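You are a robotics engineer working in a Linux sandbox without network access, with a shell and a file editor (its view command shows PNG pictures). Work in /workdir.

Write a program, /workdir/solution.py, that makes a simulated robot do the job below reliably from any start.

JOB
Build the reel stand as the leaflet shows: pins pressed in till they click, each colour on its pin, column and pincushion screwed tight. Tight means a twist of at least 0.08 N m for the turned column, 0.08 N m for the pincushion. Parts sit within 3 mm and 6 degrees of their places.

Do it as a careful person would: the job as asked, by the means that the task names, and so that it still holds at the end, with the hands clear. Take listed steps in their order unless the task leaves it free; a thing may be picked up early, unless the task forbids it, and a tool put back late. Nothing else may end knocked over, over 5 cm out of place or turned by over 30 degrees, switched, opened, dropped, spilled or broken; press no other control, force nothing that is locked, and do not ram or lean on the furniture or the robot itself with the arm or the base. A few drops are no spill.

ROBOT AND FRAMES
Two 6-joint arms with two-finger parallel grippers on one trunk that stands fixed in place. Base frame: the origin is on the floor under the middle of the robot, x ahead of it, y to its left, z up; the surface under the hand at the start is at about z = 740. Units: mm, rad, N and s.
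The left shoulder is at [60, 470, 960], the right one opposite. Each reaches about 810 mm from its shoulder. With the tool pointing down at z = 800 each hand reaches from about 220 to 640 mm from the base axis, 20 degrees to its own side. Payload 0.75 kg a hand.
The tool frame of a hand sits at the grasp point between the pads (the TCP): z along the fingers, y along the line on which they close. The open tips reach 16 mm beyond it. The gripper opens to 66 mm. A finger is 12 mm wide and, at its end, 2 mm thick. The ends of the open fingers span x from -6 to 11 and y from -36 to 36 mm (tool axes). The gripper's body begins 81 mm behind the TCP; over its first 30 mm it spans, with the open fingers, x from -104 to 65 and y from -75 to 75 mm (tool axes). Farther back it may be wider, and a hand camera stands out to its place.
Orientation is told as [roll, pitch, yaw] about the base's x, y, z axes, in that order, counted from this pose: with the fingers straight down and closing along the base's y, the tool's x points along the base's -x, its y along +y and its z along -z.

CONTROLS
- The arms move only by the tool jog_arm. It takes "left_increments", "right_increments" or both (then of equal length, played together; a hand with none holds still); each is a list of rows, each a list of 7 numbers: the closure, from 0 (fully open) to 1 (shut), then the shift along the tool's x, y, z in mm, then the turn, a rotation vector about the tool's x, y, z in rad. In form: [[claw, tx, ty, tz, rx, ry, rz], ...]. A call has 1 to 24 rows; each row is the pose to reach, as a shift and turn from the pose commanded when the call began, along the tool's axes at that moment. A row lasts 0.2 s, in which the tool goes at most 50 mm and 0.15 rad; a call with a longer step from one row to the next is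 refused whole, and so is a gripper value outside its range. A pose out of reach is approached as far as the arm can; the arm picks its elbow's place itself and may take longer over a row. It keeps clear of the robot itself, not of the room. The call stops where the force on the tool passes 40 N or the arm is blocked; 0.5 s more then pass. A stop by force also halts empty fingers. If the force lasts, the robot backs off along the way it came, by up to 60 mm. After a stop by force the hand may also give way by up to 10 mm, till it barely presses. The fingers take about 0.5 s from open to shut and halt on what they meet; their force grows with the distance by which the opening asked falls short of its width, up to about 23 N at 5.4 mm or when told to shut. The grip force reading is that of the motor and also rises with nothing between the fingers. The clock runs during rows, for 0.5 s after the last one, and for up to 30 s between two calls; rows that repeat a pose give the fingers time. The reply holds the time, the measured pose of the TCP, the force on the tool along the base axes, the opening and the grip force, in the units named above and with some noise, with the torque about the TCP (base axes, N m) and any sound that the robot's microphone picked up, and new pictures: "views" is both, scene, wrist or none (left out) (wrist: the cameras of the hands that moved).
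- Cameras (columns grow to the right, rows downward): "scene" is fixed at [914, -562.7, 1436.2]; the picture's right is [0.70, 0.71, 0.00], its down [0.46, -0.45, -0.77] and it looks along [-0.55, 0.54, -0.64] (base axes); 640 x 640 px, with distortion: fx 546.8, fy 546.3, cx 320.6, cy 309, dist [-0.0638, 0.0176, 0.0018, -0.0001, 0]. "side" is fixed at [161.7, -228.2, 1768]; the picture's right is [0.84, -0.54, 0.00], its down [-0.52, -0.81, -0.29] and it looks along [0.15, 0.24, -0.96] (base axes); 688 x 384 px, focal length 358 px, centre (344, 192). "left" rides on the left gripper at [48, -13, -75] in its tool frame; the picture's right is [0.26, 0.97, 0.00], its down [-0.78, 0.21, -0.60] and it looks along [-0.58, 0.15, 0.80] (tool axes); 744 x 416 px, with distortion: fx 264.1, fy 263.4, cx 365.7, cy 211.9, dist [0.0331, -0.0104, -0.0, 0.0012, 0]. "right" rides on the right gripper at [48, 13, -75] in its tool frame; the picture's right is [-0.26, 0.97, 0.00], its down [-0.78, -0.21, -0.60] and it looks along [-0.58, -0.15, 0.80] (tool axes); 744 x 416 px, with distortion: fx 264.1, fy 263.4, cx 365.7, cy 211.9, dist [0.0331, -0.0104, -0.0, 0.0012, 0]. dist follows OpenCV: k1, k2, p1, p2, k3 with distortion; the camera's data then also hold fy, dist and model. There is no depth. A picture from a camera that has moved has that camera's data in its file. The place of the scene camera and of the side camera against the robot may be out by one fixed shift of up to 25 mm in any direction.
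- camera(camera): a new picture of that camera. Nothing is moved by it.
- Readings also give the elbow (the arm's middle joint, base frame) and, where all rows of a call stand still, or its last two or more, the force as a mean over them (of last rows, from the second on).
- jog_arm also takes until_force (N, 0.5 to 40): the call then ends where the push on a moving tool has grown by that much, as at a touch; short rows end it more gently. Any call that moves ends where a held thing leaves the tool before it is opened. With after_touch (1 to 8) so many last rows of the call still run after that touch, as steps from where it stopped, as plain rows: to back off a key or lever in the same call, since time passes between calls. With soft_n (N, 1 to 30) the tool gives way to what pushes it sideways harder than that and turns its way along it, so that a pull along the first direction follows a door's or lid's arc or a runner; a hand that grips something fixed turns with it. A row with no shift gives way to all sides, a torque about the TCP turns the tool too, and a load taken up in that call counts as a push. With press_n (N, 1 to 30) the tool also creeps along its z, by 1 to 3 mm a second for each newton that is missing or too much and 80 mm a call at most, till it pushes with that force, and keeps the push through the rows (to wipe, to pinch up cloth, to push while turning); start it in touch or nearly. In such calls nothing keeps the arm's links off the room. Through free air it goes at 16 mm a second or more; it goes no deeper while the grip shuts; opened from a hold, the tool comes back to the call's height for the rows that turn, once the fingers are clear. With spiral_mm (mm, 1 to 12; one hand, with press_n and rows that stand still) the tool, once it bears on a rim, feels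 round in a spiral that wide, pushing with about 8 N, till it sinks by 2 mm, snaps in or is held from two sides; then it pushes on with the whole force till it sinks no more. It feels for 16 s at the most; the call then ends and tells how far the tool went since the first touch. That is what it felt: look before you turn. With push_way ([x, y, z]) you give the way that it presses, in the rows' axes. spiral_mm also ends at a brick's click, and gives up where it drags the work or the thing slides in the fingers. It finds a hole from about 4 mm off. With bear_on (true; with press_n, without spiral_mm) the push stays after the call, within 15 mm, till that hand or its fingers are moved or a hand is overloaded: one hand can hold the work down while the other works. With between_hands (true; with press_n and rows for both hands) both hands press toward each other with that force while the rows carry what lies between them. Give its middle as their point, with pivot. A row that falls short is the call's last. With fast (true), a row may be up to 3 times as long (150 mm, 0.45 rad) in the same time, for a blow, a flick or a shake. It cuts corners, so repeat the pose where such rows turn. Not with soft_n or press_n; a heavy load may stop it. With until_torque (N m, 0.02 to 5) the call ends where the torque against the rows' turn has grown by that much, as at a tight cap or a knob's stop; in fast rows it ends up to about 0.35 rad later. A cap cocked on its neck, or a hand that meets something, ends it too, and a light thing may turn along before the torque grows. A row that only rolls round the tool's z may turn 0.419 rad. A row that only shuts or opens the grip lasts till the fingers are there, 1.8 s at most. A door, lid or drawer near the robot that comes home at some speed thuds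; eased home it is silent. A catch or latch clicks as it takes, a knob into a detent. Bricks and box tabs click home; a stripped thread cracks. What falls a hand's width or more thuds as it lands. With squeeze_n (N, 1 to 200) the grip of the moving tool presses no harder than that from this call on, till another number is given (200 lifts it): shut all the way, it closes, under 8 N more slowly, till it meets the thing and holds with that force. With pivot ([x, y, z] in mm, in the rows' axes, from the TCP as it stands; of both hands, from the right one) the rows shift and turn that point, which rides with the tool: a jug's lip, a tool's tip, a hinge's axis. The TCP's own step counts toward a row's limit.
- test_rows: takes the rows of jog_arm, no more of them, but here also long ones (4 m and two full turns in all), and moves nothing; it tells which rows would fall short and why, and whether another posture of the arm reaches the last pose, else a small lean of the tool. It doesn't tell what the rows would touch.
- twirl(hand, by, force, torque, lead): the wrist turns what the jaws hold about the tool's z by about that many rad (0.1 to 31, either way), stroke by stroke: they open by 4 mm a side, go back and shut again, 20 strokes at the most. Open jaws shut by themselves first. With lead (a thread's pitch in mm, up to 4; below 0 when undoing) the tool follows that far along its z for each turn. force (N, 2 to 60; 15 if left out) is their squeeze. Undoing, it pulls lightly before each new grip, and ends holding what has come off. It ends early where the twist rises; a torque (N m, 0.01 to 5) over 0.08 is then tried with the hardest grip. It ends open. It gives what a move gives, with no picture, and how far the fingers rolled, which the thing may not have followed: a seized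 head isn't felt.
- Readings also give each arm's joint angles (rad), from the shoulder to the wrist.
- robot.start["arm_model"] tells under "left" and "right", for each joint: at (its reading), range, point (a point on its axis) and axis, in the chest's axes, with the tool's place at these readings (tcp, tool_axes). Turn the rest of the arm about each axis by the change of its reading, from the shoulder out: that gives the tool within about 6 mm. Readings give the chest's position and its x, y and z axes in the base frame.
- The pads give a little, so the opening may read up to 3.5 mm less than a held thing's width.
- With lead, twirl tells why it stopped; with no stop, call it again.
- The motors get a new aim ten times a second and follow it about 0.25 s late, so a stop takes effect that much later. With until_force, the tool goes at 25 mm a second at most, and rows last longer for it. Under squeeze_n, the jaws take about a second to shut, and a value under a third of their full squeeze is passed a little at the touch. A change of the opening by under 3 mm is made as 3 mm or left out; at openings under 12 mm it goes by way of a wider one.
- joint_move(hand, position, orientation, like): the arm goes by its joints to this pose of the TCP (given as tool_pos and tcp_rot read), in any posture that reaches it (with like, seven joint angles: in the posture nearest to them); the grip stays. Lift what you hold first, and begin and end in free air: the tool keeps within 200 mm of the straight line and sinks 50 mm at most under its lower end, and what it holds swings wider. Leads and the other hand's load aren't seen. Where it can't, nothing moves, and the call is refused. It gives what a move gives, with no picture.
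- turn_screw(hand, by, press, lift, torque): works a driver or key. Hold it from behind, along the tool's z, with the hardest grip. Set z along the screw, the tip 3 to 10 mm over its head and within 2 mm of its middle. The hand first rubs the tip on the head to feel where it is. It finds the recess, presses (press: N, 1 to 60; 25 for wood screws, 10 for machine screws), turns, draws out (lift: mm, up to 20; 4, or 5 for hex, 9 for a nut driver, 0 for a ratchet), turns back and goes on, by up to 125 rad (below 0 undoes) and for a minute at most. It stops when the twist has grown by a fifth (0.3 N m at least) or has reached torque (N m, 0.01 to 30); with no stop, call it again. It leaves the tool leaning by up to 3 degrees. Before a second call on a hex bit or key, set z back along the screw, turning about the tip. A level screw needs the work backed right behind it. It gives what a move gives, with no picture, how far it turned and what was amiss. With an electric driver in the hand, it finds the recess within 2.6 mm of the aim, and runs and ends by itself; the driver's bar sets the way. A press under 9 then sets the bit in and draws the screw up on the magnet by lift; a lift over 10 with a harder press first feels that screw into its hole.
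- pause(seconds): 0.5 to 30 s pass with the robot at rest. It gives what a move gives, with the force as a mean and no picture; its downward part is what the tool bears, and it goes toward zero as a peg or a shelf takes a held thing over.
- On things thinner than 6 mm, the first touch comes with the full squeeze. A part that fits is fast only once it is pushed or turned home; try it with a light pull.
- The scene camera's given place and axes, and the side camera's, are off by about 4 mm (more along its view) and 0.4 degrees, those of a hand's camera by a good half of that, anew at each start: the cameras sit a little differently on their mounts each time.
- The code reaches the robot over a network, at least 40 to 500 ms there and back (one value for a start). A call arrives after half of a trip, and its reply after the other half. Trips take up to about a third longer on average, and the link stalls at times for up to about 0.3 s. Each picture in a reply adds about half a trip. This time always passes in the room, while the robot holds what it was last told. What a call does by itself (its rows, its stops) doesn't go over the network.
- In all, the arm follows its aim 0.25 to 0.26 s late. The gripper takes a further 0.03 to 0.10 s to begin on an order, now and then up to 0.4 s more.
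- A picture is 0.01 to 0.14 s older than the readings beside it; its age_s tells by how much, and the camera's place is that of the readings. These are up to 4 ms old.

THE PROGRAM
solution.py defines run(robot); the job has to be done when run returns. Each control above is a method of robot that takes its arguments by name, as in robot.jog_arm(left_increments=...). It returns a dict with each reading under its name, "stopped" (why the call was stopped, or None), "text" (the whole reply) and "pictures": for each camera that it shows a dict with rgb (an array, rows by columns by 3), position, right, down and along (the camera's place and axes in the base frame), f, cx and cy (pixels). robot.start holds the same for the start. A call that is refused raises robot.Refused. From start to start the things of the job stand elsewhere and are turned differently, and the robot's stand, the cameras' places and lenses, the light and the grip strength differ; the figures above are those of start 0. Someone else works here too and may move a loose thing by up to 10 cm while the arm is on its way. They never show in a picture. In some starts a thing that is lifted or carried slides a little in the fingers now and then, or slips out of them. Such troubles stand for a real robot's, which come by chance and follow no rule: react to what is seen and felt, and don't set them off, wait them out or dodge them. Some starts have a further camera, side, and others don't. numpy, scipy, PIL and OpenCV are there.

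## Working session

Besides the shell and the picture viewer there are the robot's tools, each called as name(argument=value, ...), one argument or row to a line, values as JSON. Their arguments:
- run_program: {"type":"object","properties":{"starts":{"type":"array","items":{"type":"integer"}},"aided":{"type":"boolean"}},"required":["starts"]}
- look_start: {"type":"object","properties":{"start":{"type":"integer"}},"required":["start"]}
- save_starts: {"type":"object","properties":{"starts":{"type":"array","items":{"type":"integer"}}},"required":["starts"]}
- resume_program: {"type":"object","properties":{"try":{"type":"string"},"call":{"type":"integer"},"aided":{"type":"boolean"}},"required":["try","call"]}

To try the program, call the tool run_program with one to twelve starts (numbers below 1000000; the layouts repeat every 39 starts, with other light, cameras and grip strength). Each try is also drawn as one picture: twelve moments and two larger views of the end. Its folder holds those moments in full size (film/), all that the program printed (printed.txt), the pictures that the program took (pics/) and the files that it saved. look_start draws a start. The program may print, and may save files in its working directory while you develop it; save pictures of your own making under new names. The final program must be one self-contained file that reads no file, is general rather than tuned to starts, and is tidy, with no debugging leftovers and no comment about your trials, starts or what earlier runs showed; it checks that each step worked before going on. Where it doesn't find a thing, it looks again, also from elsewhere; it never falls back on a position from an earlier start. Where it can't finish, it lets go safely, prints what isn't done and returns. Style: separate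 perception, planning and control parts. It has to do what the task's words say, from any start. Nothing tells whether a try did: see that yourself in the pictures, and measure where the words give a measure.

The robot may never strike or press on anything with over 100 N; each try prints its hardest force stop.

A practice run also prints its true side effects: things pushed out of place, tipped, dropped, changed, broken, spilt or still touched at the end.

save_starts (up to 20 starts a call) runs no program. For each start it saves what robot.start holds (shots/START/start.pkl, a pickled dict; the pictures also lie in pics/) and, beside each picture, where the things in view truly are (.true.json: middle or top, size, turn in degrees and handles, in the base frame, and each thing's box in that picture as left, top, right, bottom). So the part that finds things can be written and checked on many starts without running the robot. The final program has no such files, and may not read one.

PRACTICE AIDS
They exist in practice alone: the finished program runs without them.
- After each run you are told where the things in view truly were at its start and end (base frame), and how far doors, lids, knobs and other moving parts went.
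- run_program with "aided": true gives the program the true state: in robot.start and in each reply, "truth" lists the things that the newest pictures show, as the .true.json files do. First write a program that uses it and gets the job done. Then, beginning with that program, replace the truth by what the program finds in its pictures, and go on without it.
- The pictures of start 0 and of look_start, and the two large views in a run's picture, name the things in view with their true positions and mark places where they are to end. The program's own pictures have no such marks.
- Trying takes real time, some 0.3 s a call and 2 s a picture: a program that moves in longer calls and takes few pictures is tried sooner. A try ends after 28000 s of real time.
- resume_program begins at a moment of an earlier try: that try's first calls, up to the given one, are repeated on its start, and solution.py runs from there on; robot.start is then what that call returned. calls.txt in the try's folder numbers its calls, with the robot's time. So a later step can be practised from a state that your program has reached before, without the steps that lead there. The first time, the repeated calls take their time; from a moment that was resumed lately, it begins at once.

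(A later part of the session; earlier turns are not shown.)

```bash
cd /workdir; sed -n 1,420p src/c_perception.py
```

```text
# =================================================================================== PERCEPTION

OPPONENTS = np.array([[.25, .35, .2], [1., -1., 0], [.5, .5, -1.]], np.float32).T
PROFILE_STEP, PROFILE_HALF = .5, 10     # profiles across an edge: pixels a sample, samples a side
COLOUR_CAP = .33                        # colours farther apart than this are simply different


def hue(rgb):
    """Colour features that change little with the light."""
    logs = np.log(np.maximum(rgb, 0) + 10)
    return np.stack([logs[..., 0] - logs[..., 1], logs[..., 2] - logs[..., 1], .22 * logs[..., 1]], -1)


def tones(rgb):
    return rgb @ OPPONENTS


def colour_gap(a, b):
    return np.minimum(norm(a - b), COLOUR_CAP)


def mirrored(rays, normals, place):
    """The colours of dull steel at this place: it shows the ceiling or the ground, and is tinted by the ground."""
    level = floor_at(place)
    ground = np.array(COLOURS['oak' if level > 0 else 'table' if level < 0 else 'mat'])
    skyward = .5 + .5 * np.tanh(2.5 * (rays[:, 2:] - 2 * (rays * normals).sum(1)[:, None] * normals[:, 2:]) + .2)
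    return skyward * (105 + .5 * ground) + (1 - skyward) * (18 + .62 * ground)


class Picture:
    """An undistorted picture with its camera's pose T; blind marks pixels that show nothing of use."""

    def __init__(self, shot):
        self.f, self.centre = shot['f'], np.array([shot['cx'], shot['cy']])
        self.size = np.array(shot['rgb'].shape[1::-1])
        ideal = np.array([[self.f, 0, shot['cx']], [0, self.f, shot['cy']], [0, 0, 1]])
        lens = ideal.copy()
        lens[1, 1] = shot.get('fy', self.f)
        u, v = cv2.initUndistortRectifyMap(lens, np.array(shot.get('dist', np.zeros(5)), float), None, ideal,
                                           tuple(self.size), cv2.CV_32FC1)
        self.rgb = cv2.remap(shot['rgb'].astype(np.float32), u, v, cv2.INTER_CUBIC, borderMode=cv2.BORDER_REPLICATE)
        self.blind = (u < 2) | (v < 2) | (u > self.size[0] - 3) | (v > self.size[1] - 3)
        axes = Rotation.from_matrix(np.c_[shot['right'], shot['down'], shot['along']]).as_matrix()
        self.T, self.smooth = pose(axes, shot['position']), self.blurred(.7)

    @property
    def eye(self):
        return self.T[:3, 3]

    def pixels(self, local):
        return local[..., :2] / np.maximum(local[..., 2:], 2) * self.f + self.centre

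    def project(self, points):
        return self.pixels(carry(inv(self.T), points))

    def rays(self, uv):
        return unit(np.concatenate([(uv - self.centre) / self.f, np.ones(uv.shape[:-1] + (1,))], -1)) @ self.T[:3, :3].T

    def shows(self, uv, border=3):
        inside = ((uv > border) & (uv < self.size - 1 - border)).all(-1)
        at = np.where(inside[..., None], uv, 0).round().astype(int)
        return inside & ~self.blind[at[..., 1], at[..., 0]]

    def sample(self, uv, image=None):
        uv = uv.astype(np.float32)
        return cv2.remap(self.rgb if image is None else image, uv[..., 0], uv[..., 1], cv2.INTER_LINEAR,
                         borderMode=cv2.BORDER_REPLICATE)

    def grid(self, step, low=(0, 0), high=None):
        high = self.size if high is None else high
        return np.dstack(np.meshgrid(np.arange(low[0], high[0], step), np.arange(low[1], high[1], step)))

    def render(self, bodies, uv):
        """Depth, index of the body and colour that the models give at these pixels."""
        shape, rays = uv.shape[:-1], self.rays(uv.reshape(-1, 2))
        depth, who = np.full(len(rays), np.inf), np.full(len(rays), -1)
        colour = np.tile(np.array(COLOURS['room'], float), (len(rays), 1))
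        for i, body in enumerate(bodies):
            R = body.T[:3, :3]
            eye = (self.eye - body.T[:3, 3]) @ R
            for solid in body.solids:
                to_centre = R @ (solid.centre - eye)
                beyond = to_centre @ to_centre - solid.radius ** 2
                k = np.flatnonzero(rays @ to_centre > (np.sqrt(beyond) if beyond > 0 else -np.inf))
                if len(k):
                    far, normal, paint = solid.cast(eye, rays[k] @ R)
                    nearer = far < depth[k]
                    k, normal, paint = k[nearer], normal[nearer] @ R.T, paint[nearer]
                    colour[k] = paint * (.62 + .38 * np.maximum(normal[:, 2:], -.3))
                    if (paint < 0).any():
                        colour[k] = np.where(paint < 0, mirrored(rays[k], normal, body.T[:3, 3]), colour[k])
                    depth[k], who[k] = far[nearer], i
        return depth.reshape(shape), who.reshape(shape), colour.reshape(shape + (3,))

    def open_to(self, points, bodies):
        """Which of the points the picture shows with none of the bodies well in front of them."""
        uv = self.project(points)
        return self.shows(uv) & (self.render(bodies, uv)[0] > norm(points - self.eye) - 25)

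    def balance(self, bodies):
        """Scales the colours so that the mat and the table come out as in the models."""
        uv = self.grid(9)
        depth, who, colour = self.render(bodies, uv)
        place = self.eye + self.rays(uv) * np.minimum(depth, 1e4)[..., None]
        floor = (who == 0) & self.shows(uv) & (place[..., 0] < 140) & (np.abs(place[..., 1]) < 440)
        mat = floor & (place[..., 2] > -1)
        use = mat if mat.sum() > 60 else floor
        if use.sum() > 20:
            self.rgb *= np.median(colour[use] / np.maximum(self.sample(uv)[use], 1), axis=0).astype(np.float32)
            self.smooth = self.blurred(.7)

    def outline(self, points, margin):
        """The pixels within margin of the points' convex outline."""
        mask = np.zeros(self.blind.shape, np.uint8)
        cv2.fillConvexPoly(mask, cv2.convexHull(self.project(points).round().astype(np.int32)), 1)
        return cv2.dilate(mask, cv2.getStructuringElement(cv2.MORPH_ELLIPSE, (2 * margin + 1,) * 2)) > 0

    def hide(self, fingers, load=None):
        """Makes the picture blind to the fingers, but not to the top of a slim load between them."""
        hidden = np.any([self.outline(carry(fingers.T, hull.corners), 4) for hull in fingers.solids], axis=0)
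        if load and load.slim:
            hidden &= ~self.outline(carry(load.T, load.skin[load.skin[:, 2] > load.height - 1]), 6)
        self.blind |= hidden

    def blurred(self, sigma):
        return tones(cv2.GaussianBlur(self.rgb, (0, 0), sigma))


class Edges:
    """Points on the edges that the wanted bodies should show, each with the colour profile across it."""

    def __init__(self, picture, bodies, wanted=None, pitch=5):
        found = [(np.zeros((0, 3)), np.zeros((0, 3)), np.zeros(0, int))]
        for i, body in enumerate(bodies):
            local = inv(picture.T) @ body.T
            for solid in body.solids if wanted is None or body in wanted else []:
                centre = carry(local, solid.centre)
                if (np.abs(centre[:2]) - 1.8 * solid.radius < .55 * centre[2] * picture.size / picture.f).all():
                    points, tangents = solid.edges(inv(local)[:3, 3], pitch / picture.f)
                    found.append((carry(local, points), tangents @ local[:3, :3].T, np.full(len(points), i)))
        points, tangents, who = (np.concatenate(column) for column in zip(*found))
        uv = picture.pixels(points)
        across = unit(tangents[:, :2] * points[:, 2:] - points[:, :2] * tangents[:, 2:])[:, ::-1] * [1, -1]
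        k = np.flatnonzero((points[:, 2] > 15) & picture.shows(uv, 6))
        depth, _, colour = picture.render(bodies, uv[k, None] + across[k, None] * np.array([[-.2], [.2]]))
        far = norm(points[k])
        k = k[(np.abs(depth.min(1) - far) < .012 * far + 1) & (norm(tones(colour[:, 0] - colour[:, 1])) > 10)]
        self.points, self.who, self.uv, self.across = points[k], who[k], uv[k], across[k]
        at = (np.arange(2 * PROFILE_HALF) - PROFILE_HALF + .5) * PROFILE_STEP
        between = (at[1:] + at[:-1]) / 2
        blur = np.exp(-.5 * ((between[:, None] - between) / 1.3) ** 2) * PROFILE_STEP / (1.3 * np.sqrt(2 * np.pi))
        colour = picture.render(bodies, self.uv[:, None] + self.across[:, None] * at[:, None])[2]
        self.profile = blur @ np.diff(tones(colour), axis=1)
        self.window = np.exp(-.5 * (between / 2.2) ** 2)

    def search(self, picture, reach):
        """Finds the places across each edge, within reach pixels, that look like its profile."""
        n = int(reach / PROFILE_STEP)
        at = (np.arange(2 * (PROFILE_HALF + n)) - PROFILE_HALF - n + .5) * PROFILE_STEP
        line, along = self.uv[:, None] + self.across[:, None] * at[:, None], self.across[:, None, ::-1] * [-1, 1]
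        seen = np.diff(sum(picture.sample(line + k * along, picture.smooth) for k in (-1.3, 0, 1.3)) / 3, axis=1)
        slide = np.lib.stride_tricks.sliding_window_view
        weighted = (self.profile * self.window[:, None]).astype(np.float32)
        cross = np.einsum('ndci,nic->nd', slide(seen, len(self.window), axis=1), weighted)
        expected = (weighted * self.profile).sum((1, 2))[:, None]
        present = slide((seen ** 2).sum(2), len(self.window), axis=1) @ self.window
        score = cross / np.sqrt(expected * (present + .02 * expected + 3) + 1e-9)
        score *= np.minimum(1, (6 * expected / np.maximum(present, 1e-6)) ** .25)
        a, b, c = score[:, :-2], score[:, 1:-1], score[:, 2:]
        peak = (b > a) & (b >= c) & (b > .45)
        fine = np.where(peak, .5 * (a - c) / np.minimum(a - 2 * b + c, -1e-6), 0)
        self.peak_at, self.peak = (np.arange(1 - n, n) + fine) * PROFILE_STEP, np.where(peak, (b - .45) / .55, 0)
        self.trust = np.clip(np.sqrt(expected[:, 0]) / 7, .15, 1)

    def match(self, offsets, width):
        """For each edge the best place near its offset, and how good it is."""
        merit = self.peak * np.exp(-.5 * ((self.peak_at - offsets[:, None]) / width) ** 2)
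        return self.peak_at[np.arange(len(merit)), merit.argmax(1)], merit.max(1)

    def jacobian(self, picture, origin):
        """How far each edge moves across itself for a twist about origin."""
        depth = self.points[:, 2:]
        rate = np.c_[self.across, -(self.across * self.points[:, :2]).sum(1) / depth[:, 0]] * picture.f / depth
        rate = rate @ picture.T[:3, :3].T
        return np.c_[rate, np.cross(carry(picture.T, self.points) - origin, rate)]


Fit = namedtuple('Fit', 'quality camera_cov covs counts qualities')


def fit(picture, bodies, camera_cov=None, free=None, riders=(), wanted=None, reaches=(8, 4, 2.5), holders=None):
    """Moves the camera and the free bodies (a dict of covariances) till the models' edges lie on the
    picture's. The riders move with the camera, and the bodies in the dict holders with their holders."""
    free, holders = free or {}, holders or {}
    covs = [np.eye(6) * 1e-12 if camera_cov is None else camera_cov] + list(free.values())
    blocks = [slice(6 * i, 6 * i + 6) for i in range(len(covs))]
    prior, moved = np.zeros((6 * len(covs),) * 2), np.zeros(6 * len(covs))
    for block, cov in zip(blocks, covs):
        prior[block, block] = inv(cov)
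    groups = [[leader] + [body for body in bodies if leader in (holders.get(body), holders.get(holders.get(body)))]
              for leader in free]
    for reach in reaches:
        edges = Edges(picture, bodies, wanted)
        if not len(edges.uv):
            return Fit(0., covs[0], free, dict.fromkeys(bodies, 0), dict.fromkeys(bodies, 0.))
        edges.search(picture, reach)
        of = {body: edges.who == i for i, body in enumerate(bodies)}
        standing = ~np.isin(edges.who, [bodies.index(body) for body in riders])
        J = np.hstack([-edges.jacobian(picture, picture.eye) * standing[:, None]] +
                      [edges.jacobian(picture, group[0].T[:3, 3]) * sum(of[body] for body in group)[:, None]
                       for group in groups])
        step = np.zeros(len(moved))
        for width in np.geomspace(reach, max(.9, reach / 5), 8):
            offsets, merit = edges.match(J @ step, width)
            weight = merit * edges.trust / max(1, width / 1.5) ** 2
            information = J.T @ (J * weight[:, None]) + prior
            step = np.linalg.solve(information, J.T @ (weight * offsets) - prior @ moved)
        moved += step
        for block, group in zip(blocks[1:], groups):
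            motion = nudge(group[0].T, step[block]) @ inv(group[0].T)
            for body in group:
                body.T = motion @ body.T
        before, picture.T = picture.T, nudge(picture.T, step[:6])
        for body in riders:
            body.T = picture.T @ inv(before) @ body.T
    good = np.clip((edges.match(J @ step, 1.2)[1] - .1) / .4, 0, 1) * edges.trust
    cov, counts = inv(information), {body: edges.trust[k].sum() for body, k in of.items()}
    return Fit(good.sum() / edges.trust.sum(), cov[:6, :6], {body: cov[b, b] for b, body in zip(blocks[1:], free)},
               counts, {body: good[k].sum() / max(counts[body], 1e-9) for body, k in of.items()})


def likely_camera_poses(picture, bodies, span, count=3):
    """Turns the camera about itself by up to span radians; gives the poses where the edges agree best."""
    edges = Edges(picture, bodies, pitch=9)
    jump = edges.profile.sum(1)
    k = norm(jump) > 15
    if k.sum() < 10:
        return [picture.T]
    points, across, jump, image = edges.points[k], edges.across[k], unit(jump[k]), picture.blurred(2.8)
    angles, turns, scores = np.arange(-span, span + 1e-6, 4 / picture.f), [], []
    for roll in np.linspace(-.6 * span, .6 * span, 9):
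        R = Rotation.from_rotvec([(a, b, roll) for a in angles for b in angles]).as_matrix()
        uv = picture.pixels(points @ R.transpose(0, 2, 1))
        seen = picture.sample(uv + 3 * across, image) - picture.sample(uv - 3 * across, image)
        agree = np.maximum((seen * jump).sum(2), 0) ** 2 / ((seen ** 2).sum(2) + 60)
        scores.append((agree * picture.shows(uv)).mean(1))
        turns.append(R)
    turns, scores, poses = np.concatenate(turns), np.concatenate(scores), []
    for _ in range(count):
        best = turns[scores.argmax()]
        poses.append(picture.T @ pose(best.T))
        scores[norm(turns[:, 2] - best[2]) < 12 / picture.f] = 0
    return poses


def orient(picture, bodies, camera_cov, span):
    """Finds a roughly known camera's pose from the bodies in its picture."""
    results = []
    for T in likely_camera_poses(picture, bodies, span):
        picture.T = T
        results.append((fit(picture, bodies, camera_cov, reaches=(14, 8, 4)).quality, picture.T))
    quality, picture.T = max(results, key=lambda result: result[0])
    return quality


def blueness(picture, points):
    """How blue the picture is at these points, and where it is bright enough to tell."""
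    uv = picture.project(points)
    rgb = picture.sample(uv, cv2.GaussianBlur(picture.rgb, (0, 0), 1))
    usable = picture.shows(uv) & (rgb.max(-1) > .45 * np.percentile(picture.rgb.max(2), 80))
    return np.log((rgb[..., 2] + 10) / (rgb[..., 0] + 10)), usable


def plane(xs, ys, z):
    return np.stack(np.broadcast_arrays(xs[:, None], ys, z), -1).astype(float)


def best_placing(votes, points, pattern, size):
    """The pose on the plane of points at which pattern(x, y) agrees best with the votes."""
    cell, results = points[1, 0, 0] - points[0, 0, 0], []
    window = plane(*(np.arange(-(half // cell), half // cell + 1) * cell for half in size), 0)
    for yaw in np.arange(-.26, .261, .02):
        x, y, _ = np.moveaxis(carry(spin(-yaw), window), -1, 0)
        score = cv2.filter2D(np.float32(votes), -1, pattern(x, y), borderType=cv2.BORDER_CONSTANT)
        results.append((score.max(), shift(*points.reshape(-1, 3)[score.argmax()]) @ spin(yaw)))
    return max(results, key=lambda result: result[0])[1]


def find_mat(picture):
    """The board frame in the robot's base frame, roughly, from the outline of the blue mat."""
    def mat(x, y):
        outside = np.maximum(np.maximum(MAT_X[0] - x, x - MAT_X[1]), np.abs(y) - MAT_Y[1])
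        return np.where((outside < 0) & (np.maximum(np.abs(x), np.abs(y)) > 70), 1., -1. * (outside < 35))

    points = plane(np.arange(0, 1000, 5), np.arange(-900, 900, 5), TABLE_TOP + MAT_THICKNESS)
    blue, usable = blueness(picture, points)
    votes = np.clip((blue - np.percentile(blue[usable], (10, 95)).mean()) / .15, -1, 1) * usable
    return best_placing(votes, points, mat, (280, 460))


def find_easel(pictures):
    """The easel's pose, from where the leaflet's white margin meets the table."""
    def foot(x, y):
        return np.sign(x) * (np.abs(x) < 14) * np.where(np.abs(y) < EASEL_HALF_WIDTH, 1., -1. * (x > 0))

    points, votes = plane(np.arange(MAT_X[1] + 6, 400, 3), np.arange(-500, 500, 3), -MAT_THICKNESS), 0
    for picture in pictures:
        blue, usable = blueness(picture, points)
        votes = votes + np.clip((blue + .1) / .12, -1, 1) * usable
    return shift(z=MAT_THICKNESS) @ best_placing(votes, points, foot, (75, EASEL_HALF_WIDTH + 30))


def find_board(picture, bodies):
    """The board frame in the robot's base frame and how well the bodies fit. Puts the fixed camera's
    picture into the board frame."""
    given = picture.T
    picture.T = inv(find_mat(picture)) @ given
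    orient(picture, bodies, spread(15, .02), .03)
    picture.balance(bodies)
    quality = fit(picture, bodies, spread(5, .01)).quality
    T = given @ inv(picture.T)
    return shift(*T[:2, 3], TABLE_TOP + MAT_THICKNESS) @ spin(np.arctan2(T[1, 0], T[0, 0])), quality


def measure_mount(picture, mount, opening):
    """The hand camera's pose in the frame of the fingers, from the fingers' outlines."""
    grey, share = cv2.GaussianBlur(picture.rgb.mean(2), (0, 0), .7), np.linspace(0, 1, 16)[:, None]
    lines = np.array([(a + share * (b - a) + (0, opening / 2, 0)) * (1, side, 1)
                      for side in (1, -1) for a, b in FINGER_LINES])
    cores = np.repeat([(4, side * (opening / 2 + 2), -10) for side in (1, -1)], 3, axis=0)
    prior, twist = inv(spread(2.2, .002)), np.zeros(6)

    def project(twist, points):
        return picture.pixels(carry(inv(nudge(mount, twist)), points))

    for reach in (22, 14, 8, 5, 3, 2, 2):
        uv = project(twist, lines)
        outward = unit(uv[:, -1] - uv[:, 0])[:, ::-1] * [1, -1]
        outward *= np.sign(((uv.mean(1) - project(twist, cores)) * outward).sum(1))[:, None]
        outward, uv, at = np.repeat(outward, len(share), 0), uv.reshape(-1, 2), np.arange(-reach - 2, reach + 2.1, .5)
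        seen = picture.sample(uv[:, None] + outward[:, None] * at[:, None], grey)
        rise = seen[:, 4:-2] - seen[:, 2:-4]
        score = rise * (seen[:, :-6] < .55 * seen[:, 6:]) * (seen[:, :-6] < .45 * np.percentile(grey, 85))
        i, j = np.arange(len(uv)), np.clip(score.argmax(1), 1, rise.shape[1] - 2)
        a, b, c = rise[i, j - 1], rise[i, j], rise[i, j + 1]
        offset = at[3:-3][j] + .5 * np.clip(.5 * (a - c) / np.minimum(a - 2 * b + c, -1e-6), -1, 1)
        weight = (score[i, j] > 4) * picture.shows(uv, 5) / (1 + (3 * offset / reach) ** 2) ** 2
        weight *= np.repeat([1, 1, .3] * 2, len(share))
        J = np.array([((project(twist + 1e-4 * e, lines).reshape(-1, 2) - uv) * outward).sum(1) * 1e4
                      for e in np.eye(6)]).T
        twist = twist + np.linalg.solve(J.T @ (J * weight[:, None]) + prior, J.T @ (weight * offset) - prior @ twist)
    return nudge(mount, twist), weight.sum() / (4.6 * len(share))


class Calibration:
    """Where an arm's fingers truly are for its joint readings, learnt from its camera's pictures.

    A Kalman filter holds the joints' offsets (6), the shoulder's shift (3), a lasting twist of the
    tool (6) and a twist that holds only near the latest posture (6).
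    """
    LASTING = np.r_[[.02] * 3, [.06] * 3, 15, 15, 3, [1] * 3, [.002] * 3]
    LOCAL = np.r_[[.7] * 3, [.004] * 3]

    def __init__(self, shoulder, side):
        self.nominal_shoulder, self.mount, self.last = shoulder, camera_mount(side), None
        self.x, self.cov = np.zeros(21), np.diag(np.r_[self.LASTING, self.LOCAL] ** 2)

    @property
    def offsets(self):
        return self.x[:6]

    @property
    def shoulder(self):
        return shift(*self.x[6:9]) @ self.nominal_shoulder

    @property
    def tool_twist(self):
        return nudge(pose(), self.x[9:15] + self.x[15:])

    def tool(self, q):
        return self.shoulder @ forward(q + self.offsets)[0] @ self.tool_twist

    def joints(self, T):
        return inverse(inv(self.shoulder) @ T @ inv(self.tool_twist)) - self.offsets

    def jacobian(self, q, point):
        """The twist about point for each joint's turn."""
        _, axes, points = forward(q + self.offsets)
        axes = axes @ self.shoulder[:3, :3].T
        return np.c_[np.cross(axes, point - carry(self.shoulder, points)), axes].T

    def _camera(self, q):
        tool = self.tool(q)
        camera, R = tool @ self.mount, tool[:3, :3]
        by_tool = np.block([[R, skew(tool[:3, 3] - camera[:3, 3]) @ R], [np.zeros((3, 3)), R]])
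        return camera, np.hstack([self.jacobian(q, camera[:3, 3]), np.eye(6, 3), by_tool, by_tool])

    def predict(self, q):
        """The camera's pose and its covariance."""
        kept = np.ones(21)
        kept[15:] = 0 if self.last is None else .9 * np.exp(-norm(q - self.last) / .6)
        self.x, self.last = self.x * kept, q
        self.cov = self.cov * np.outer(kept, kept) + np.diag(np.r_[self.LASTING ** 2 * 1e-5,
                                                                   self.LOCAL ** 2 * (1 - kept[15:] ** 2)])
        camera, H = self._camera(q)
        return camera, H @ self.cov @ H.T

    def correct(self, q, camera, camera_cov):
        """Takes in the camera's pose as fitted under the predicted covariance."""
        start = self.x
        for _ in range(3):
            expected, H = self._camera(q)
            S = H @ self.cov @ H.T
            gain = np.linalg.solve(S, H @ self.cov).T
            self.x = start + gain @ (twist_between(expected, camera) + H @ (self.x - start))
        self.cov = self.cov - .95 * gain @ (S - camera_cov) @ gain.T


def likeness(picture, others, part, slack=0.):
    """How much better the picture is explained with the part than without: in pixels, and as a share
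```

```bash
cd /workdir; sed -n 420,770p src/c_perception.py
```

```text
    """How much better the picture is explained with the part than without: in pixels, and as a share
    of the most that could be expected. The part may first slide by up to slack mm to where that is
    most. None where it is mostly out of sight."""
    uv, scale = picture.project(carry(part.T, part.skin)), norm(part.middle - picture.eye) / picture.f
    if picture.shows(uv).mean() < .35:
        return None
    step = max(1., np.ptp(uv, axis=0).max() / 40)
    n, rim = int(slack / scale / step), 5
    uv = picture.grid(step, uv.min(0) - (n + rim) * step, uv.max(0) + (n + rim + 1) * step)
    (_, who, with_part), (_, behind, without) = picture.render(others + [part], uv), picture.render(others, uv)
    shown, seen, without = picture.shows(uv), hue(picture.sample(uv)), hue(without)
    covered, middle = np.uint8(who == len(others)), np.pad(np.ones(np.subtract(who.shape, 2 * n), bool), n)
    inside = np.nonzero(covered & middle)
    around = np.nonzero((cv2.dilate(covered, np.ones((9, 9))) > cv2.dilate(covered, np.ones((5, 5)))) & middle)
    if shown[inside].sum() < 12:
        return None
    offsets = np.unique(np.linspace(-n, n, 13).round().astype(int))
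    slides, with_part = np.array(list(itertools.product(offsets, offsets))), hue(with_part[inside])
    k = inside[0] + slides[:, 1:], inside[1] + slides[:, :1]
    unexplained = np.where(behind < 0, COLOUR_CAP / 2, colour_gap(seen, without))
    gains = ((unexplained[k] - colour_gap(seen[k], with_part)) * shown[k]).sum(1)
    best = gains.argmax()
    ray = picture.rays(picture.project(part.middle) + slides[best] * step)
    if n and ray[2] < -.3:
        part.T = shift(*(picture.eye + ray * (part.middle - picture.eye)[2] / ray[2] - part.middle)) @ part.T
    most = (np.maximum(colour_gap(without[k][best], with_part), .08) * shown[k][best]).sum()
    k = around[0] + slides[best, 1], around[1] + slides[best, 0]
    spilt = (colour_gap(seen[k], np.median(with_part, axis=0)) < unexplained[k] - .05) & shown[k]
    alone = np.clip(1.6 - 2.2 * spilt.sum() / max(shown[k].sum(), 1), 0, 1)
    return alone * gains[best] * step ** 2 / COLOUR_CAP, alone * gains[best] / max(most, 1.)


def colour_match(part, picture, others):
    """At every other pixel: the models' depth, and how much more it looks like the part than like them."""
    seen, (depth, behind, known) = hue(picture.rgb[::2, ::2]), picture.render(others, picture.grid(2))
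    lathe, known = part.solids[0], np.float32(hue(known))
    areas = norm(lathe.steps) * (lathe.profile[:-1, 0] + lathe.profile[1:, 0]) * (1.2 + lathe.normals[:, 1])
    paint = hue(.9 * np.array(max(lathe.colours, key=lambda colour: areas[(lathe.colours == colour).all(1)].sum())))
    unexplained = np.where(behind < 0, COLOUR_CAP / 2, colour_gap(seen, known))
    if part.shiny:
        paint = known * (.35, .35, 0) + np.maximum(seen, known) * (0, 0, 1)
        unexplained *= 2 * (norm(cv2.morphologyEx(known, cv2.MORPH_GRADIENT, np.ones((3, 3)))) < .1) * (behind == 0)
    match = np.clip(unexplained - (1 + part.shiny) * colour_gap(seen, paint), 0, COLOUR_CAP)
    return np.float32(np.minimum(depth, 1e4)), np.float32(match)


def colour_spots(part, pictures, others, count):
    """The places on the table that stand out by the part's main colour, as (score, spot), the best first.
    A shiny part stands out only by what looks upward."""
    standing = [part.height - 1] if part.shiny else np.array([.25, .5, .75]) * min(part.height, 80)
    layers = [standing] + ([[part.radius + 2]] if part.can_lie else [])
    radius = 6. if part.shiny else max(part.radius, 5)
    floor = plane(np.arange(-270, 260, 2), np.arange(-600, 600, 2), 0)
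    floor[..., 2] = floor_at(floor)
    x, y = np.mgrid[-45:46, -45:46] * 2
    ring = np.abs(np.hypot(x, y) - 1.3 * radius - 16) < 5
    rings = [ring & (a * x + b * y > np.abs(b * x + a * y)) for a, b in ((1, 0), (-1, 0), (0, 1), (0, -1))]
    kernels = [np.hypot(x, y) < .85 * radius] + (rings if part.shiny else [ring])
    disc, *rings = (np.float32(kernel / kernel.sum()) for kernel in kernels)
    total, weights = np.zeros((2, len(layers)) + floor.shape[:2])
    for picture in pictures:
        depth, match = colour_match(part, picture, others)
        for i, heights in enumerate(layers):
            gain = shown = 0
            for height in heights:
                uv, far = picture.project(floor + UP * height), norm(floor + UP * height - picture.eye)
                free = picture.shows(uv) & (picture.sample(uv).max(2) > 30) & (picture.sample(uv / 2, depth) > far - 15)
                share = np.float32(free) / len(heights)
                gain, shown = gain + picture.sample(uv / 2, match) * share / COLOUR_CAP, shown + share
            weight = cv2.filter2D(shown, -1, disc) ** 2 * picture.f / far
            around = np.max([cv2.filter2D(gain, -1, ring) for ring in rings], axis=0)
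            total[i] += weight * (cv2.filter2D(gain, -1, disc) - 2 * around)
            weights[i] += weight
    off_mat = np.maximum(np.maximum(MAT_X[0] - floor[..., 0], floor[..., 0] - MAT_X[1]), abs(floor[..., 1]) - MAT_Y[1])
    score, spots = (total / (weights + .6)).max(0) * np.interp(off_mat, (35, 70), (1, .5)), []
    for other in others:
        if isinstance(other, Part):
            score[norm((floor - other.middle)[..., :2]) < other.radius + radius] = 0
    while len(spots) < count and score.max() > .04:
        spots.append((score.max(), floor.reshape(-1, 3)[score.argmax()] * (1, 1, 0)))
        score[norm((floor - spots[-1][1])[..., :2]) < radius + 15] = 0
    return spots


def resting_poses(part, spot):
    """The ways in which the part could rest with its middle over spot, as (pose, covariance)."""
    floor, half = float(floor_at(spot)), UP * part.height / 2
    edges = [(spot[0] - MAT_X[0], (-1, 0, 0)), (MAT_X[1] - spot[0], (1, 0, 0)),
             (spot[1] - MAT_Y[0], (0, -1, 0)), (MAT_Y[1] - spot[1], (0, 1, 0))]
    inside, outward = min(edges)
    near_edge = abs(inside) < part.radius + 10
    stands = [(EYE, level, spread((5, 5, .3), (.004, .004, .3))) for level in
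              ((0., -MAT_THICKNESS) if near_edge else (floor,))]
    if near_edge:
        lean = np.arctan(1.3 * MAT_THICKNESS / (2 * part.radius))
        stands.append((rot(np.cross(UP, outward) * lean), part.radius * np.sin(lean) - MAT_THICKNESS,
                       spread((5, 5, 1.5), (.1, .1, .3), pivot=half)))
    for R, level, cov in stands:
        yield pose(R, spot * (1, 1, 0) - R @ half * (1, 1, 0) + UP * level), cov
    if part.can_lie:
        for yaw in np.arange(0, np.pi if part.two_way else 2 * np.pi, np.pi / 8):
            R = rot(UP * yaw) @ rot((0, np.pi / 2, 0))
            cov = spread((5, 5, .4), (.01, .04, .25), rot(UP * yaw), R @ half)
            yield pose(R, spot * (1, 1, 0) - R @ half + UP * (floor + part.radius)), cov


def misfit(part):
    """How far the part is from resting on the mat or the table, in mm."""
    skin = carry(part.T, part.skin)
    sunk, afloat = (floor_at(skin, -2) - skin[:, 2]).max(), (skin[:, 2] - floor_at(skin, 2)).min()
    overhanging = part.T[2, 2] > .998 and part.T[2, 3] > floor_at(part.middle, 2) + 3
    return max(sunk, afloat, 6. * overhanging)


def best_turn(picture, part, others):
    """A keyed part's pose, turned about its axis to where the picture shows its pegs: their colours tell
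    where they stand, and their outlines which is which."""
    start, bare, scores = part.T, Body(part.name, part.solids[:1], part.T), 0
    turns = np.array([start @ spin(angle) for angle in np.radians(np.arange(0, 360, 2))])
    for peg in part.solids[1:]:
        axis = peg.at + np.outer(np.linspace(peg.profile[0, 1] + 3, peg.profile[-1, 1] - 1, 8), UP)
        points = axis @ turns[:, :3, :3].transpose(0, 2, 1) + turns[:, None, :3, 3]
        uv = picture.project(points)
        depth, _, behind = picture.render(others + [bare], uv)
        seen, shown = hue(picture.sample(uv)), picture.shows(uv) & (depth > norm(points - picture.eye) - 2)
        scores += ((colour_gap(seen, hue(behind)) - colour_gap(seen, hue(.85 * peg.colours[0]))) * shown).sum(1)
    trials = []
    for i in (scores.argmax() + np.arange(4) * len(turns) // 4) % len(turns):
        part.T = turns[i]
        result = fit(picture, others + [part], free={part: spread(.1, (.001, .001, .05))}, wanted=[part], reaches=(3,))
        trials.append(((result.qualities[part] - .35) * result.counts[part] + 5 * scores[i], part.T))
    part.T = start
    return max(trials, key=lambda trial: trial[0])[1]


def settle(part, picture, others, spot, witnesses=()):
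    """The resting pose near spot that explains the picture best, and further pictures too, as
    (share, pose, covariance)."""
    near = [body for body in others if not isinstance(body, Part) or norm(body.middle - spot) < 160]

    def fitted(picture, T, cov, reaches):
        part.T = T
        return fit(picture, near + [part], free={part: cov}, wanted=[part], reaches=reaches).qualities[part], part.T

    def refined(T, cov):
        if part.keyed:
            fitted(picture, T, cov, (12, 6))
            T = best_turn(picture, part, near)
        quality, T = fitted(picture, T, cov, (6, 4, 2.5))
        pixels, share = likeness(picture, near, part) or (0, 0)
        odds = np.exp(-(misfit(part) / 6) ** 2) * (1 if T[2, 2] > .7 else .8)
        votes = [quality, quality] + [fitted(other, T, spread(2, .03), (3,))[0] for other in witnesses]
        return odds * max(pixels, 0) ** .5 * (.1 + np.mean(votes)), (share + quality) / 2, T, cov

    ranked = []
    for part.T, cov in resting_poses(part, spot):
        seen = likeness(picture, near, part, 14)
        if seen:
            ranked.append((seen[0] + 1e6 * (part.T[2, 2] > .7), part.T, cov))
    results = [refined(T, cov) for _, T, cov in sorted(ranked, key=lambda entry: -entry[0])[:7]]
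    if part.shiny:
        results += [refined(part.flipped(T), cov) for _, _, T, cov in results if T[2, 2] < .7]
    return max(results, key=lambda result: result[0])[1:] if results else (0., None, None)


def brass_share(picture, pin, others):
    """How much of a pin's length in sight looks like brass, which mirrors anything but blue; else None."""
    points = carry(pin.T, np.outer(np.linspace(.3, .95, 14) * pin.height, UP))
    shown = picture.open_to(points, others)
    return (hue(picture.sample(picture.project(points)[None])[0])[shown, 1] < -.35).mean() if shown.sum() > 3 else None


def support(picture, part, others):
    """How well the picture's colours bear a part out at its pose, up to 1; None if it is out of sight.
    On the stand a shiny part mirrors the wood round it, so there its outline counts as well."""
    if part.slim:
        share = brass_share(picture, part, others)
        return share and .8 * share
    T, outline = part.T, 0
    if part.shiny and T[2, 3] > BOSS_TOP:
        play = spread((.5, .5, .2), .01)
        outline = fit(picture, others + [part], free={part: play}, wanted=[part], reaches=(3,)).qualities[part] - .1
        part.T = T
    seen = picture.open_to(carry(T, part.skin[::5]), others).mean() > .6 and likeness(picture, others, part, 7)
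    part.T = T
    return np.clip(seen[1] + outline, -.3, .8) if seen else None


def agreement(part, pictures, others):
    """How well the pictures that show its place bear the part out there, as a mean share."""
    total, weights = 0., .3
    for picture in pictures:
        share, weight = support(picture, part, others), np.sqrt(picture.f / norm(part.middle - picture.eye))
        if share is not None:
            total, weights = total + weight * share, weights + weight
    return total / weights


def clearest(pictures, part, spot, others):
    """The picture that shows a part at this spot best, and up to two more that show it well."""
    around = spot + np.array([(a, b, c) for a in (-1, 1) for b in (-1, 1) for c in (0, 1)]) * part.radius
    clarity = {p: p.open_to(around, others).mean() ** 3 * p.f / norm(spot - p.eye) for p in pictures}
    ranked = sorted(pictures, key=clarity.get, reverse=True)
    return ranked[:1] + [picture for picture in ranked[1:3] if clarity[picture] > .3]


def search(part, pictures, others, count=3):
    """Looks for a loose part anywhere in the pictures; gives the share and the pose at the best place."""
    best = (0., None)
    for score, spot in colour_spots(part, pictures, others, count):
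        picture, *witnesses = clearest(pictures, part, spot, others)
        share, part.T, _ = settle(part, picture, others, spot, witnesses)
        if part.T is not None:
            share = (share + agreement(part, pictures, others) + 2 * score) / 4
            best = max(best, (share, part.T), key=lambda result: result[0])
        if best[0] > .36:
            break
    return best


def refit(picture, bodies, part, guesses, margin):
    """Moves the part to the best of the guesses, given as (pose, covariance), if that fits the picture's
    edges better than its present pose by the margin; tells whether it did."""
    def trial(T, cov, reaches):
        part.T = T
        result = fit(picture, bodies, free={part: cov}, wanted=[part], reaches=reaches)
        return result.qualities[part], result.counts[part], part.T

    start = part.T
    quality, count, _ = trial(start, spread((.1, .1, .3), .003), (2.5,))
    trials = [trial(T, cov, (4, 2.5)) for T, cov in guesses]
    best, T = max(((q * min(1, n / (.6 * count + 1)), T) for q, n, T in trials), key=lambda result: result[0])
    part.T = T if best > quality + margin else start
    return best > quality + margin


def track_load(picture, bodies, load, swayed):
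    """Moves a held part to where the picture shows it, if that is clearly elsewhere: it may have slid
    down in the fingers or, once it has touched something, swayed between the pads."""
    pad, across = carry(picture.fingers.T, PAD), picture.fingers.T[:3, 1]
    down = unit(across * across[2] - UP)
    axes = np.c_[np.cross(across, down), across, down]

    def guess(slide, angle, sway):
        T = shift(*pad + slide * down) @ pose(rot(across * angle)) @ shift(*-pad) @ load.T
        return T, spread((.1, .1, 1.5), (.003, sway, .003), axes, pad - T[:3, 3])

    guesses = [guess(slide, 0, .003) for slide in np.arange(-3, load.height - load.grip_height + 12, 3)]
    if swayed:
        guesses += [guess(slide, angle, .04) for slide in (-3, 0) for angle in np.linspace(-.24, .24, 7)]
    refit(picture, bodies + [picture.fingers], load, guesses, .18 if swayed else .12)


def is_perched(picture, bodies, part, entry):
    """Whether a part that should be on its seat is clearly higher up; if so, it is moved there."""
    seat, play = part.T, spread((.5, .5, 1.2), (.08, .08, .01), pivot=UP * part.height / 2)
    refit(picture, bodies, part, [(shift(z=height) @ seat, play) for height in np.arange(6, entry + 3, 3)], .2)
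    if (part.T - seat)[2, 3] < 5.5:
        part.T = seat
    return part.T is not seat


def find_lean(picture, bodies, pin):
    """Moves a pin that is loose in its hole to where it leans, if it clearly does."""
    leans = [pose(rot((.06 * np.cos(a), .06 * np.sin(a), 0))) for a in np.arange(8) * np.pi / 4]
    refit(picture, bodies, pin, [(pin.T @ lean, spread((.05, .05, .3), .015)) for lean in leans], .2)


class Scene:
    """All that is known of the things on the table. holders tells what each built-in part sits on."""
    BASE_PLAY = spread((.7, .7, .05), (.0005, .0005, .006))
    TIER_PLAY = spread((.25, .25, .1), (.002, .002, .02))

    def __init__(self):
        self.board, self.base, self.easel = make_board(), make_base(), make_easel()
        self.pins = [make_pin(f'pin {k + 1}') for k in range(len(HOLDERS))]
        self.reels = {colour: make_reel(colour) for colour in (*LARGE_REELS, *SMALL_REELS)}
        self.column, self.tier, self.thimble, self.cushion = make_column(), make_tier(), make_thimble(), make_cushion()
        self.parts = [*self.pins, self.tier, self.cushion, self.column, *self.reels.values(), self.thimble]
        self.holders = {}

    def known(self, *but):
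        bodies = [self.board, self.base, self.easel, *self.parts]
        return [body for body in bodies if body.T is not None and body not in but]

    @property
    def tier_turn(self):
        """How far the tier is turned from the base."""
        local = inv(self.base.T) @ self.tier.T
        return np.arctan2(local[1, 0], local[0, 0])

    @property
    def turntable(self):
        """The tier and all that it carries."""
        return [self.tier] + [part for part, holder in self.holders.items() if holder is self.tier]

    def turn_tier(self, angle):
        """Notes that the tier sits on the column at this turn."""
        motion = self.base.T @ shift(z=TIER_SEAT) @ spin(angle) @ inv(self.tier.T)
        for body in self.turntable:
            body.T = motion @ body.T

    def find_turn(self, picture):
        """The tier turns at a touch: tries it at other turns too, and keeps one that fits clearly better."""
        start, changes, trials = self.tier_turn, [0, -.11, .11, -.22, .22], []
        if self.turntable == [self.tier]:
            changes.append(twist_between(self.tier.T, best_turn(picture, self.tier, self.known(self.tier)))[5])
        for change in changes:
            self.turn_tier(start + change)
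            result = fit(picture, self.known() + [picture.fingers], free={self.tier: spread(.1, (.001, .001, .05))},
                         wanted=self.turntable, reaches=(6, 3), holders=self.holders)
            score = (result.quality - .35) * sum(result.counts.values())
            trials.append((score - 15, self.tier_turn) if change else (score, start))
        self.turn_tier(max(trials)[1])

    def see(self, arm, free=None):
        """Takes in the hand's newest picture: corrects the arm's calibration, the stand and the free
        parts (a dict of covariances). Gives the picture and the fit."""
        picture, calibration = Picture(arm.reply['pictures'][arm.name]), arm.calibration
        picture.T, cov = calibration.predict(arm.q)
        riders = [make_fingers(arm.opening + (1.2 if arm.claw == 1 else 0), arm.tool)]
        if arm.load:
            arm.load.T = arm.tool @ arm.in_hand
            riders.append(arm.load)
        picture.hide(*riders)
        free = {self.base: self.BASE_PLAY, **(free or {})}
        if self.tier in self.holders:
            self.turn_tier(self.tier_turn)
            free.setdefault(self.tier, self.TIER_PLAY)
        landmarks = [self.board, *free, *(part for part in self.holders if part not in (self.thimble, self.cushion))]
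        doubt = np.sqrt(np.trace(cov[3:, 3:]))
        if doubt > .035:
            orient(picture, [self.board, self.base], cov, min(2 * doubt, .2))
        picture.balance(self.known())
        result = fit(picture, self.known() + riders[:1], cov, free, riders, landmarks, holders=self.holders)
        if result.quality > .3:
            calibration.correct(arm.q, picture.T, result.camera_cov)
        for body in free:
            body.cov = result.covs[body]
        picture.fingers = riders[0]
        if self.tier in self.holders and result.counts[self.tier] > 10:
            self.find_turn(picture)
        return picture, result
```

```bash
cd /workdir; cat dev/pinlog.py dev/stop_column.py dev/pl.sh; sed -n 1,200p dev/hook.py | cut -c1-220
```

```text
def pin_truth(where):
    ts = [t for t in PROXY.things if 'reel pin' in t['name']]
    if not ts or PROXY.origin is None: return ''
    t = min(ts, key=lambda t: norm((t['centre'] - PROXY.origin - where)[:2]))
    c = t['centre'] - PROXY.origin
    return f"PIN {c} rel{(c - np.r_[np.sign(c[:2]) * 45, 44.6]).round(1)} tilt {t['tilt']}"
_see2 = Scene.see
def see2(self, arm, free=None):
    r = _see2(self, arm, free)
    if not arm.load and norm(arm.tool[:2, 3]) < 120: say('   ', pin_truth(arm.tool[:3, 3] + 50 * arm.tool[:3, 2] * (arm.claw < 1)))
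    return r
Scene.see = see2
_push = Arm.push
def push(self, force, look=False):
    _push(self, force, look)
    say(f'#{PROXY.n} push {force[2]:.0f} tips{carry(self.tool, FINGERTIPS).round(1)} F{np.round(self.reply[self.name + "_contact_force"]).astype(int)}')
Arm.push = push
traced(Arm, 'lower', lambda a, r, step: f'{r} tips{carry(a.tool, FINGERTIPS).round(1)} lag {a.lag:.1f}')
traced(Arm, 'relax', lambda a, r, *o: f'pad{carry(a.tool, PAD).round(1)} open {a.opening}')
_plan_press = plan_press
def plan_press(top, arms, points):
    h = _plan_press(top, arms, points); say(f'PRESS {h.arm.name} top{top.round(1)} z{h.tool[:3, 2]} y{h.tool[:3, 1]} cost {h.cost:.1f}'); return h
_attempt2 = Builder.attempt
def attempt2(b, name, *a):
    if name == 'column': raise KeyboardInterrupt('pins done')
    return _attempt2(b, name, *a)
Builder.attempt = attempt2
TIME_CAP = 900
#!/bin/bash
# pl.sh RUN 'from-regex' lines
awk "/$2/{on=1} on" /workdir/runs/$1/dev.log | grep -vE "^Traceback|^$|^CHECK|^support|<run_path>|^>> find pin|^  [A-Za-z ]*File|^    [a-z~^]|^ +[~^]+| new [lr] " | sed -E 's/ [0-9.]+s$//; s/ +/ /g; s/\[ /[/g; s/ \]/]/g; s/PIN \[[^]]*\] //' | cut -c1-170 | head -$3


# ---- development hook
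import pickle, os, sys, time, traceback, copy, builtins
np.set_printoptions(precision=2, suppress=True, linewidth=200)
_LOG = open('dev.log', 'w')
def say(*a):
    builtins.print(*a, file=_LOG, flush=True)
def print(*a):
    say('PRINT', *a); builtins.print(*a)
    if sys.exc_info()[0]: say(traceback.format_exc())
class Proxy:
    def __init__(s, robot, n=0):
        s.r, s.start, s.Refused, s.n, s.things, s.origin = robot, robot.start, robot.Refused, n, [], None
        s.out = open('calls.pkl', 'wb'); s.note(robot.start); s.first = list(s.things)
    def note(s, r):
        if 'time' in r: s.last = r
        if r.get('truth'):
            t = r['truth']; s.things = t['things'] if isinstance(t, dict) else t
            s.watch()
            for t in s.things:
                if 'board' in t['name']: s.origin = np.array([t['centre'][0] + 45, t['centre'][1], 746])
    def watch(s):
        pass
    def __getattr__(s, name):
        def call(**k):
            if s.last['time'] > globals().get('TIME_CAP', 3000) or os.path.exists('/workdir/STOP'): raise KeyboardInterrupt('cap')
            r = getattr(s.r, name)(**k); s.n += 1; s.note(r)
            pickle.dump((s.n, name, k, {a: b for a, b in r.items() if a != 'pictures'}), s.out); s.out.flush()
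            if r.get('stopped') or r.get('heard'): say(f'#{s.n} {name} !!!', r.get('stopped'), r.get('heard'))
            return r
        return call
    def __reduce__(s): return (type(None), ())
PROXY = None
def START(): return int(os.getcwd().split('start')[-1].split('_')[0])
def true_name(part): return 'reel pin' if part.name.startswith('pin ') else ('large reel' if part.radius > 15 else 'small reel') if 'reel' in part.name else part.name
def true_of(part, things=None):
    ts = [t for t in things or PROXY.things if true_name(part) in t['name']]
    if not ts or PROXY.origin is None: return None
    t = min(ts, key=lambda t: norm(t['centre'] - PROXY.origin - (part.middle if part.T is not None else 0)))
    return t['centre'] - PROXY.origin, t['tilt'], t['yaw']
def versus(part):
    t = true_of(part)
    if t is None or part.T is None: return ''
    return f'err{(part.middle - t[0]).round(1)} tilt {np.degrees(np.arccos(np.clip(part.T[2, 2], -1, 1))):.0f}/{t[1]} yaw {np.degrees(np.arctan2(part.T[1, 0], part.T[0, 0])):.0f}/{t[2]:.0f}'
def overlay(picture, bodies):
    im = cv2.resize(np.clip(picture.rgb * 1.25, 0, 255).astype(np.uint8)[..., ::-1], None, fx=2, fy=2, interpolation=cv2.INTER_CUBIC)
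    for u, v in Edges(picture, bodies).uv: cv2.circle(im, (int((2 * u + .5) * 16), int((2 * v + .5) * 16)), 14, (0, 255, 0), -1, cv2.LINE_AA, 4)
    return im
def snap(scene): return {b.name: (b.T, b.cov) for b in [scene.base, scene.easel] + scene.parts}
_see = Scene.see
def see(self, arm, free=None):
    os.makedirs('see', exist_ok=True); t0 = time.process_time(); tag = f'see/{PROXY.n:04d}'
    while os.path.exists(tag + '.pkl'): tag += 'b'
    pickle.dump(dict(poses=snap(self), cal=arm.calibration.__dict__, q=arm.q, opening=arm.opening, name=arm.name, load=arm.load and arm.load.name, claw=arm.claw,
                     in_hand=arm.in_hand, free={p.name: c for p, c in (free or {}).items()}, fitted={p.name: h.name for p, h in self.holders.items()},
                     shot={a: b for a, b in arm.reply['pictures'][arm.name].items() if a != 'rgb'}), open(tag + '.pkl', 'wb'))
    tool, before = arm.tool, {p: p.T for p in free or {}}
    picture, r = _see(self, arm, free)
    o = f'#{PROXY.n} see {arm.name[0]} q{r.quality:.2f} n{sum(r.counts.values()):.0f} tool{twist_between(tool, arm.tool)[:3].round(1)} base{self.base.T[:2, 3].round(1)}'
    for p in free or {}:
        d = twist_between(before[p], p.T)
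        o += f' | {p.name} q{r.qualities[p]:.2f} n{r.counts[p]:.0f} d{d[:3].round(1)} {np.degrees(d[3:]).round(1)} z{p.T[2, 3]:.1f} {versus(p)}'
    if arm.load: o += f' | held {versus(arm.load)}'
    if self.tier in self.holders: o += f' | tier{np.degrees(self.tier_turn):.1f} {versus(self.tier)[-7:]}'
    say(o)
    return picture, r
Scene.see = see
_refit = refit
def refit(picture, bodies, part, guesses, margin):
    before = part.T; r = _refit(picture, bodies, part, guesses, margin)
    if r:
        d = twist_between(before, part.T); say(f'REFIT {sys._getframe(1).f_code.co_name} {part.name} d{d[:3].round(1)} {np.degrees(d[3:]).round(1)} {versus(part)}')
    return r
def others(): return ' '.join(f"{t['name'][-6:]}:{t['yaw']:.0f}" for t in PROXY.things if t['name'][-4:] in ('tier', 'foot', 'lumn', 'hion'))
_follow = Arm.follow
_MOVES = open('moves.pkl', 'wb')
def follow(self, path, look=False, **k):
    q0, trim = self.q, self.trim.copy()
    _follow(self, path, look, **k)
    who = sys._getframe(1)
    while who.f_code.co_name in ('glide', 'lower'): who = who.f_back
    who = who.f_code.co_name
    pickle.dump(dict(n=PROXY.n, name=self.name, q0=q0, path=np.array(path), aim=self.aim, q=self.q, trim=trim, kind=who, load=self.load and self.load.name), _MOVES); _MOVES.flush()
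    more = f' twist{self.twist:.2f} {others()}' if who in ('stroke',) else ''
    say(f'#{PROXY.n} t{self.reply["time"]:.0f} {who} {self.name[0]} err{(self.tool - self.calibration.tool(path[-1]))[:3, 3].round(1)} F{np.round(self.reply[self.name + "_contact_force"]).astype(int)} open{self.opening}'
Arm.follow = follow
def traced(cls, name, tell):
    old = getattr(cls, name)
    def new(self, *a, **k):
        t0 = time.process_time(); r = old(self, *a, **k); say(f'>> {name}', tell(self, r, *a), f'{time.process_time() - t0:.1f}s'); return r
    setattr(cls, name, new)
traced(Handler, 'sink', lambda b, r, arm, place: f'{arm.load.name} miss{r} entry {place.entry:.1f}')
traced(Handler, 'line_up', lambda b, r, arm, place, off: f'miss{b.miss(arm, place)} offset{off[:2]}')
traced(Handler, 'plan', lambda b, r, part, goal: f'{part.name} cost {r.cost:.1f} ' + (f'{r.arm.name} pitch {np.degrees(np.arcsin(-r.pick[2, 0])):.0f} to {r.place.T[:3, 3]}' if r.arm else ''))
traced(Handler, 'plan_put', lambda b, r, arm, place: f'cost {r.cost:.1f} pitch {np.degrees(np.arcsin(-r.tool[2, 0])):.0f} arc {np.degrees(r.arc):.0f}')
traced(Handler, 'find', lambda b, r, part: f'{part.name} {part.T is not None and part.middle} {versus(part)}')
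_search, _settle = search, settle
def search(part, *a, **k):
    r = _search(part, *a, **k); say('search', part.name, f'{r[0]:.2f}'); return r
def settle(part, *a, **k):
    r = _settle(part, *a, **k)
    if sys._getframe(1).f_code.co_name == 'reach_for': say('settle', part.name, f'{r[0]:.2f}')
    return r
_support = support
def support(picture, part, others):
    r = _support(picture, part, others)
    if sys._getframe(1).f_code.co_name in ('sight', '<listcomp>', 'inspect'): say('support', part.name, r and round(r, 2))
    return r
_survey = Handler.survey
def survey(b):
    _survey(b)
    if not os.path.exists('survey.pkl'):
        pickle.dump([{**p.__dict__, 'smooth': None, 'fingers': None, 'rgb': np.clip(p.rgb + .5, 0, 255).astype(np.uint8)} for p in b.pictures], open('survey.pkl', 'wb'))
Handler.survey = survey
def checkpoint(b, tag):
    os.makedirs('state', exist_ok=True); objs, ids = [], {}
    def enc(o):
        if isinstance(o, (Body, Lathe, Hull, Place, Arm, Calibration, Scene, Handler)):
            if id(o) not in ids:
                ids[id(o)] = len(objs); objs.append(None)
                objs[ids[id(o)]] = type(o).__name__, {k: enc(v) for k, v in o.__dict__.items() if k not in ('robot', 'reply', 'pictures', 'listener')}
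            return ('@obj', ids[id(o)])
        if isinstance(o, dict): return ('@dict', [(enc(k), enc(v)) for k, v in o.items()])
        if isinstance(o, list): return [enc(v) for v in o]
        if isinstance(o, set): return ('@set', [enc(v) for v in o])
        if type(o) is tuple: return ('@tuple', [enc(v) for v in o])
        return o
    enc(b); pickle.dump((PROXY.n, objs), open(f'state/{tag}.pkl', 'wb')); say(f'CHECKPOINT {tag} call {PROXY.n}')
def restore(path, robot=None):
    n, objs = pickle.load(open(path, 'rb')); made = [globals()[c].__new__(globals()[c]) for c, _ in objs]
    def dec(o):
        if type(o) is tuple: return made[o[1]] if o[0] == '@obj' else {dec(k): dec(v) for k, v in o[1]} if o[0] == '@dict' else {dec(v) for v in o[1]} if o[0] == '@set' else tuple(dec(v) for v in o[1])
        return [dec(v) for v in o] if isinstance(o, list) else o
    for m, (_, d) in zip(made, objs): m.__dict__.update({k: dec(v) for k, v in d.items()})
    b = made[0]; b.robot, b.pictures = PROXY, []
    if PROXY:
        PROXY.n = n
        for a in b.arms: a.robot, a.reply, a.listener = PROXY, PROXY.start, b.hear
    return b
_attempt = Builder.attempt
def attempt(b, name, *a):
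    try: checkpoint(b, f'{PROXY.n:04d}')
    except Exception: say(traceback.format_exc())
    say(f'========== {name} t{PROXY.last["time"]:.0f} cpu{time.process_time():.0f}'); return _attempt(b, name, *a)
Builder.attempt = attempt
_run = globals().get('run')
def run(robot):
    global PROXY
    PROXY = Proxy(robot)
    try: (globals().get('experiment') or _run)(PROXY)
    except (Exception, KeyboardInterrupt): say(traceback.format_exc()); builtins.print(traceback.format_exc()[-400:])
    say('END cpu', time.process_time(), 't', PROXY.last['time'])
```

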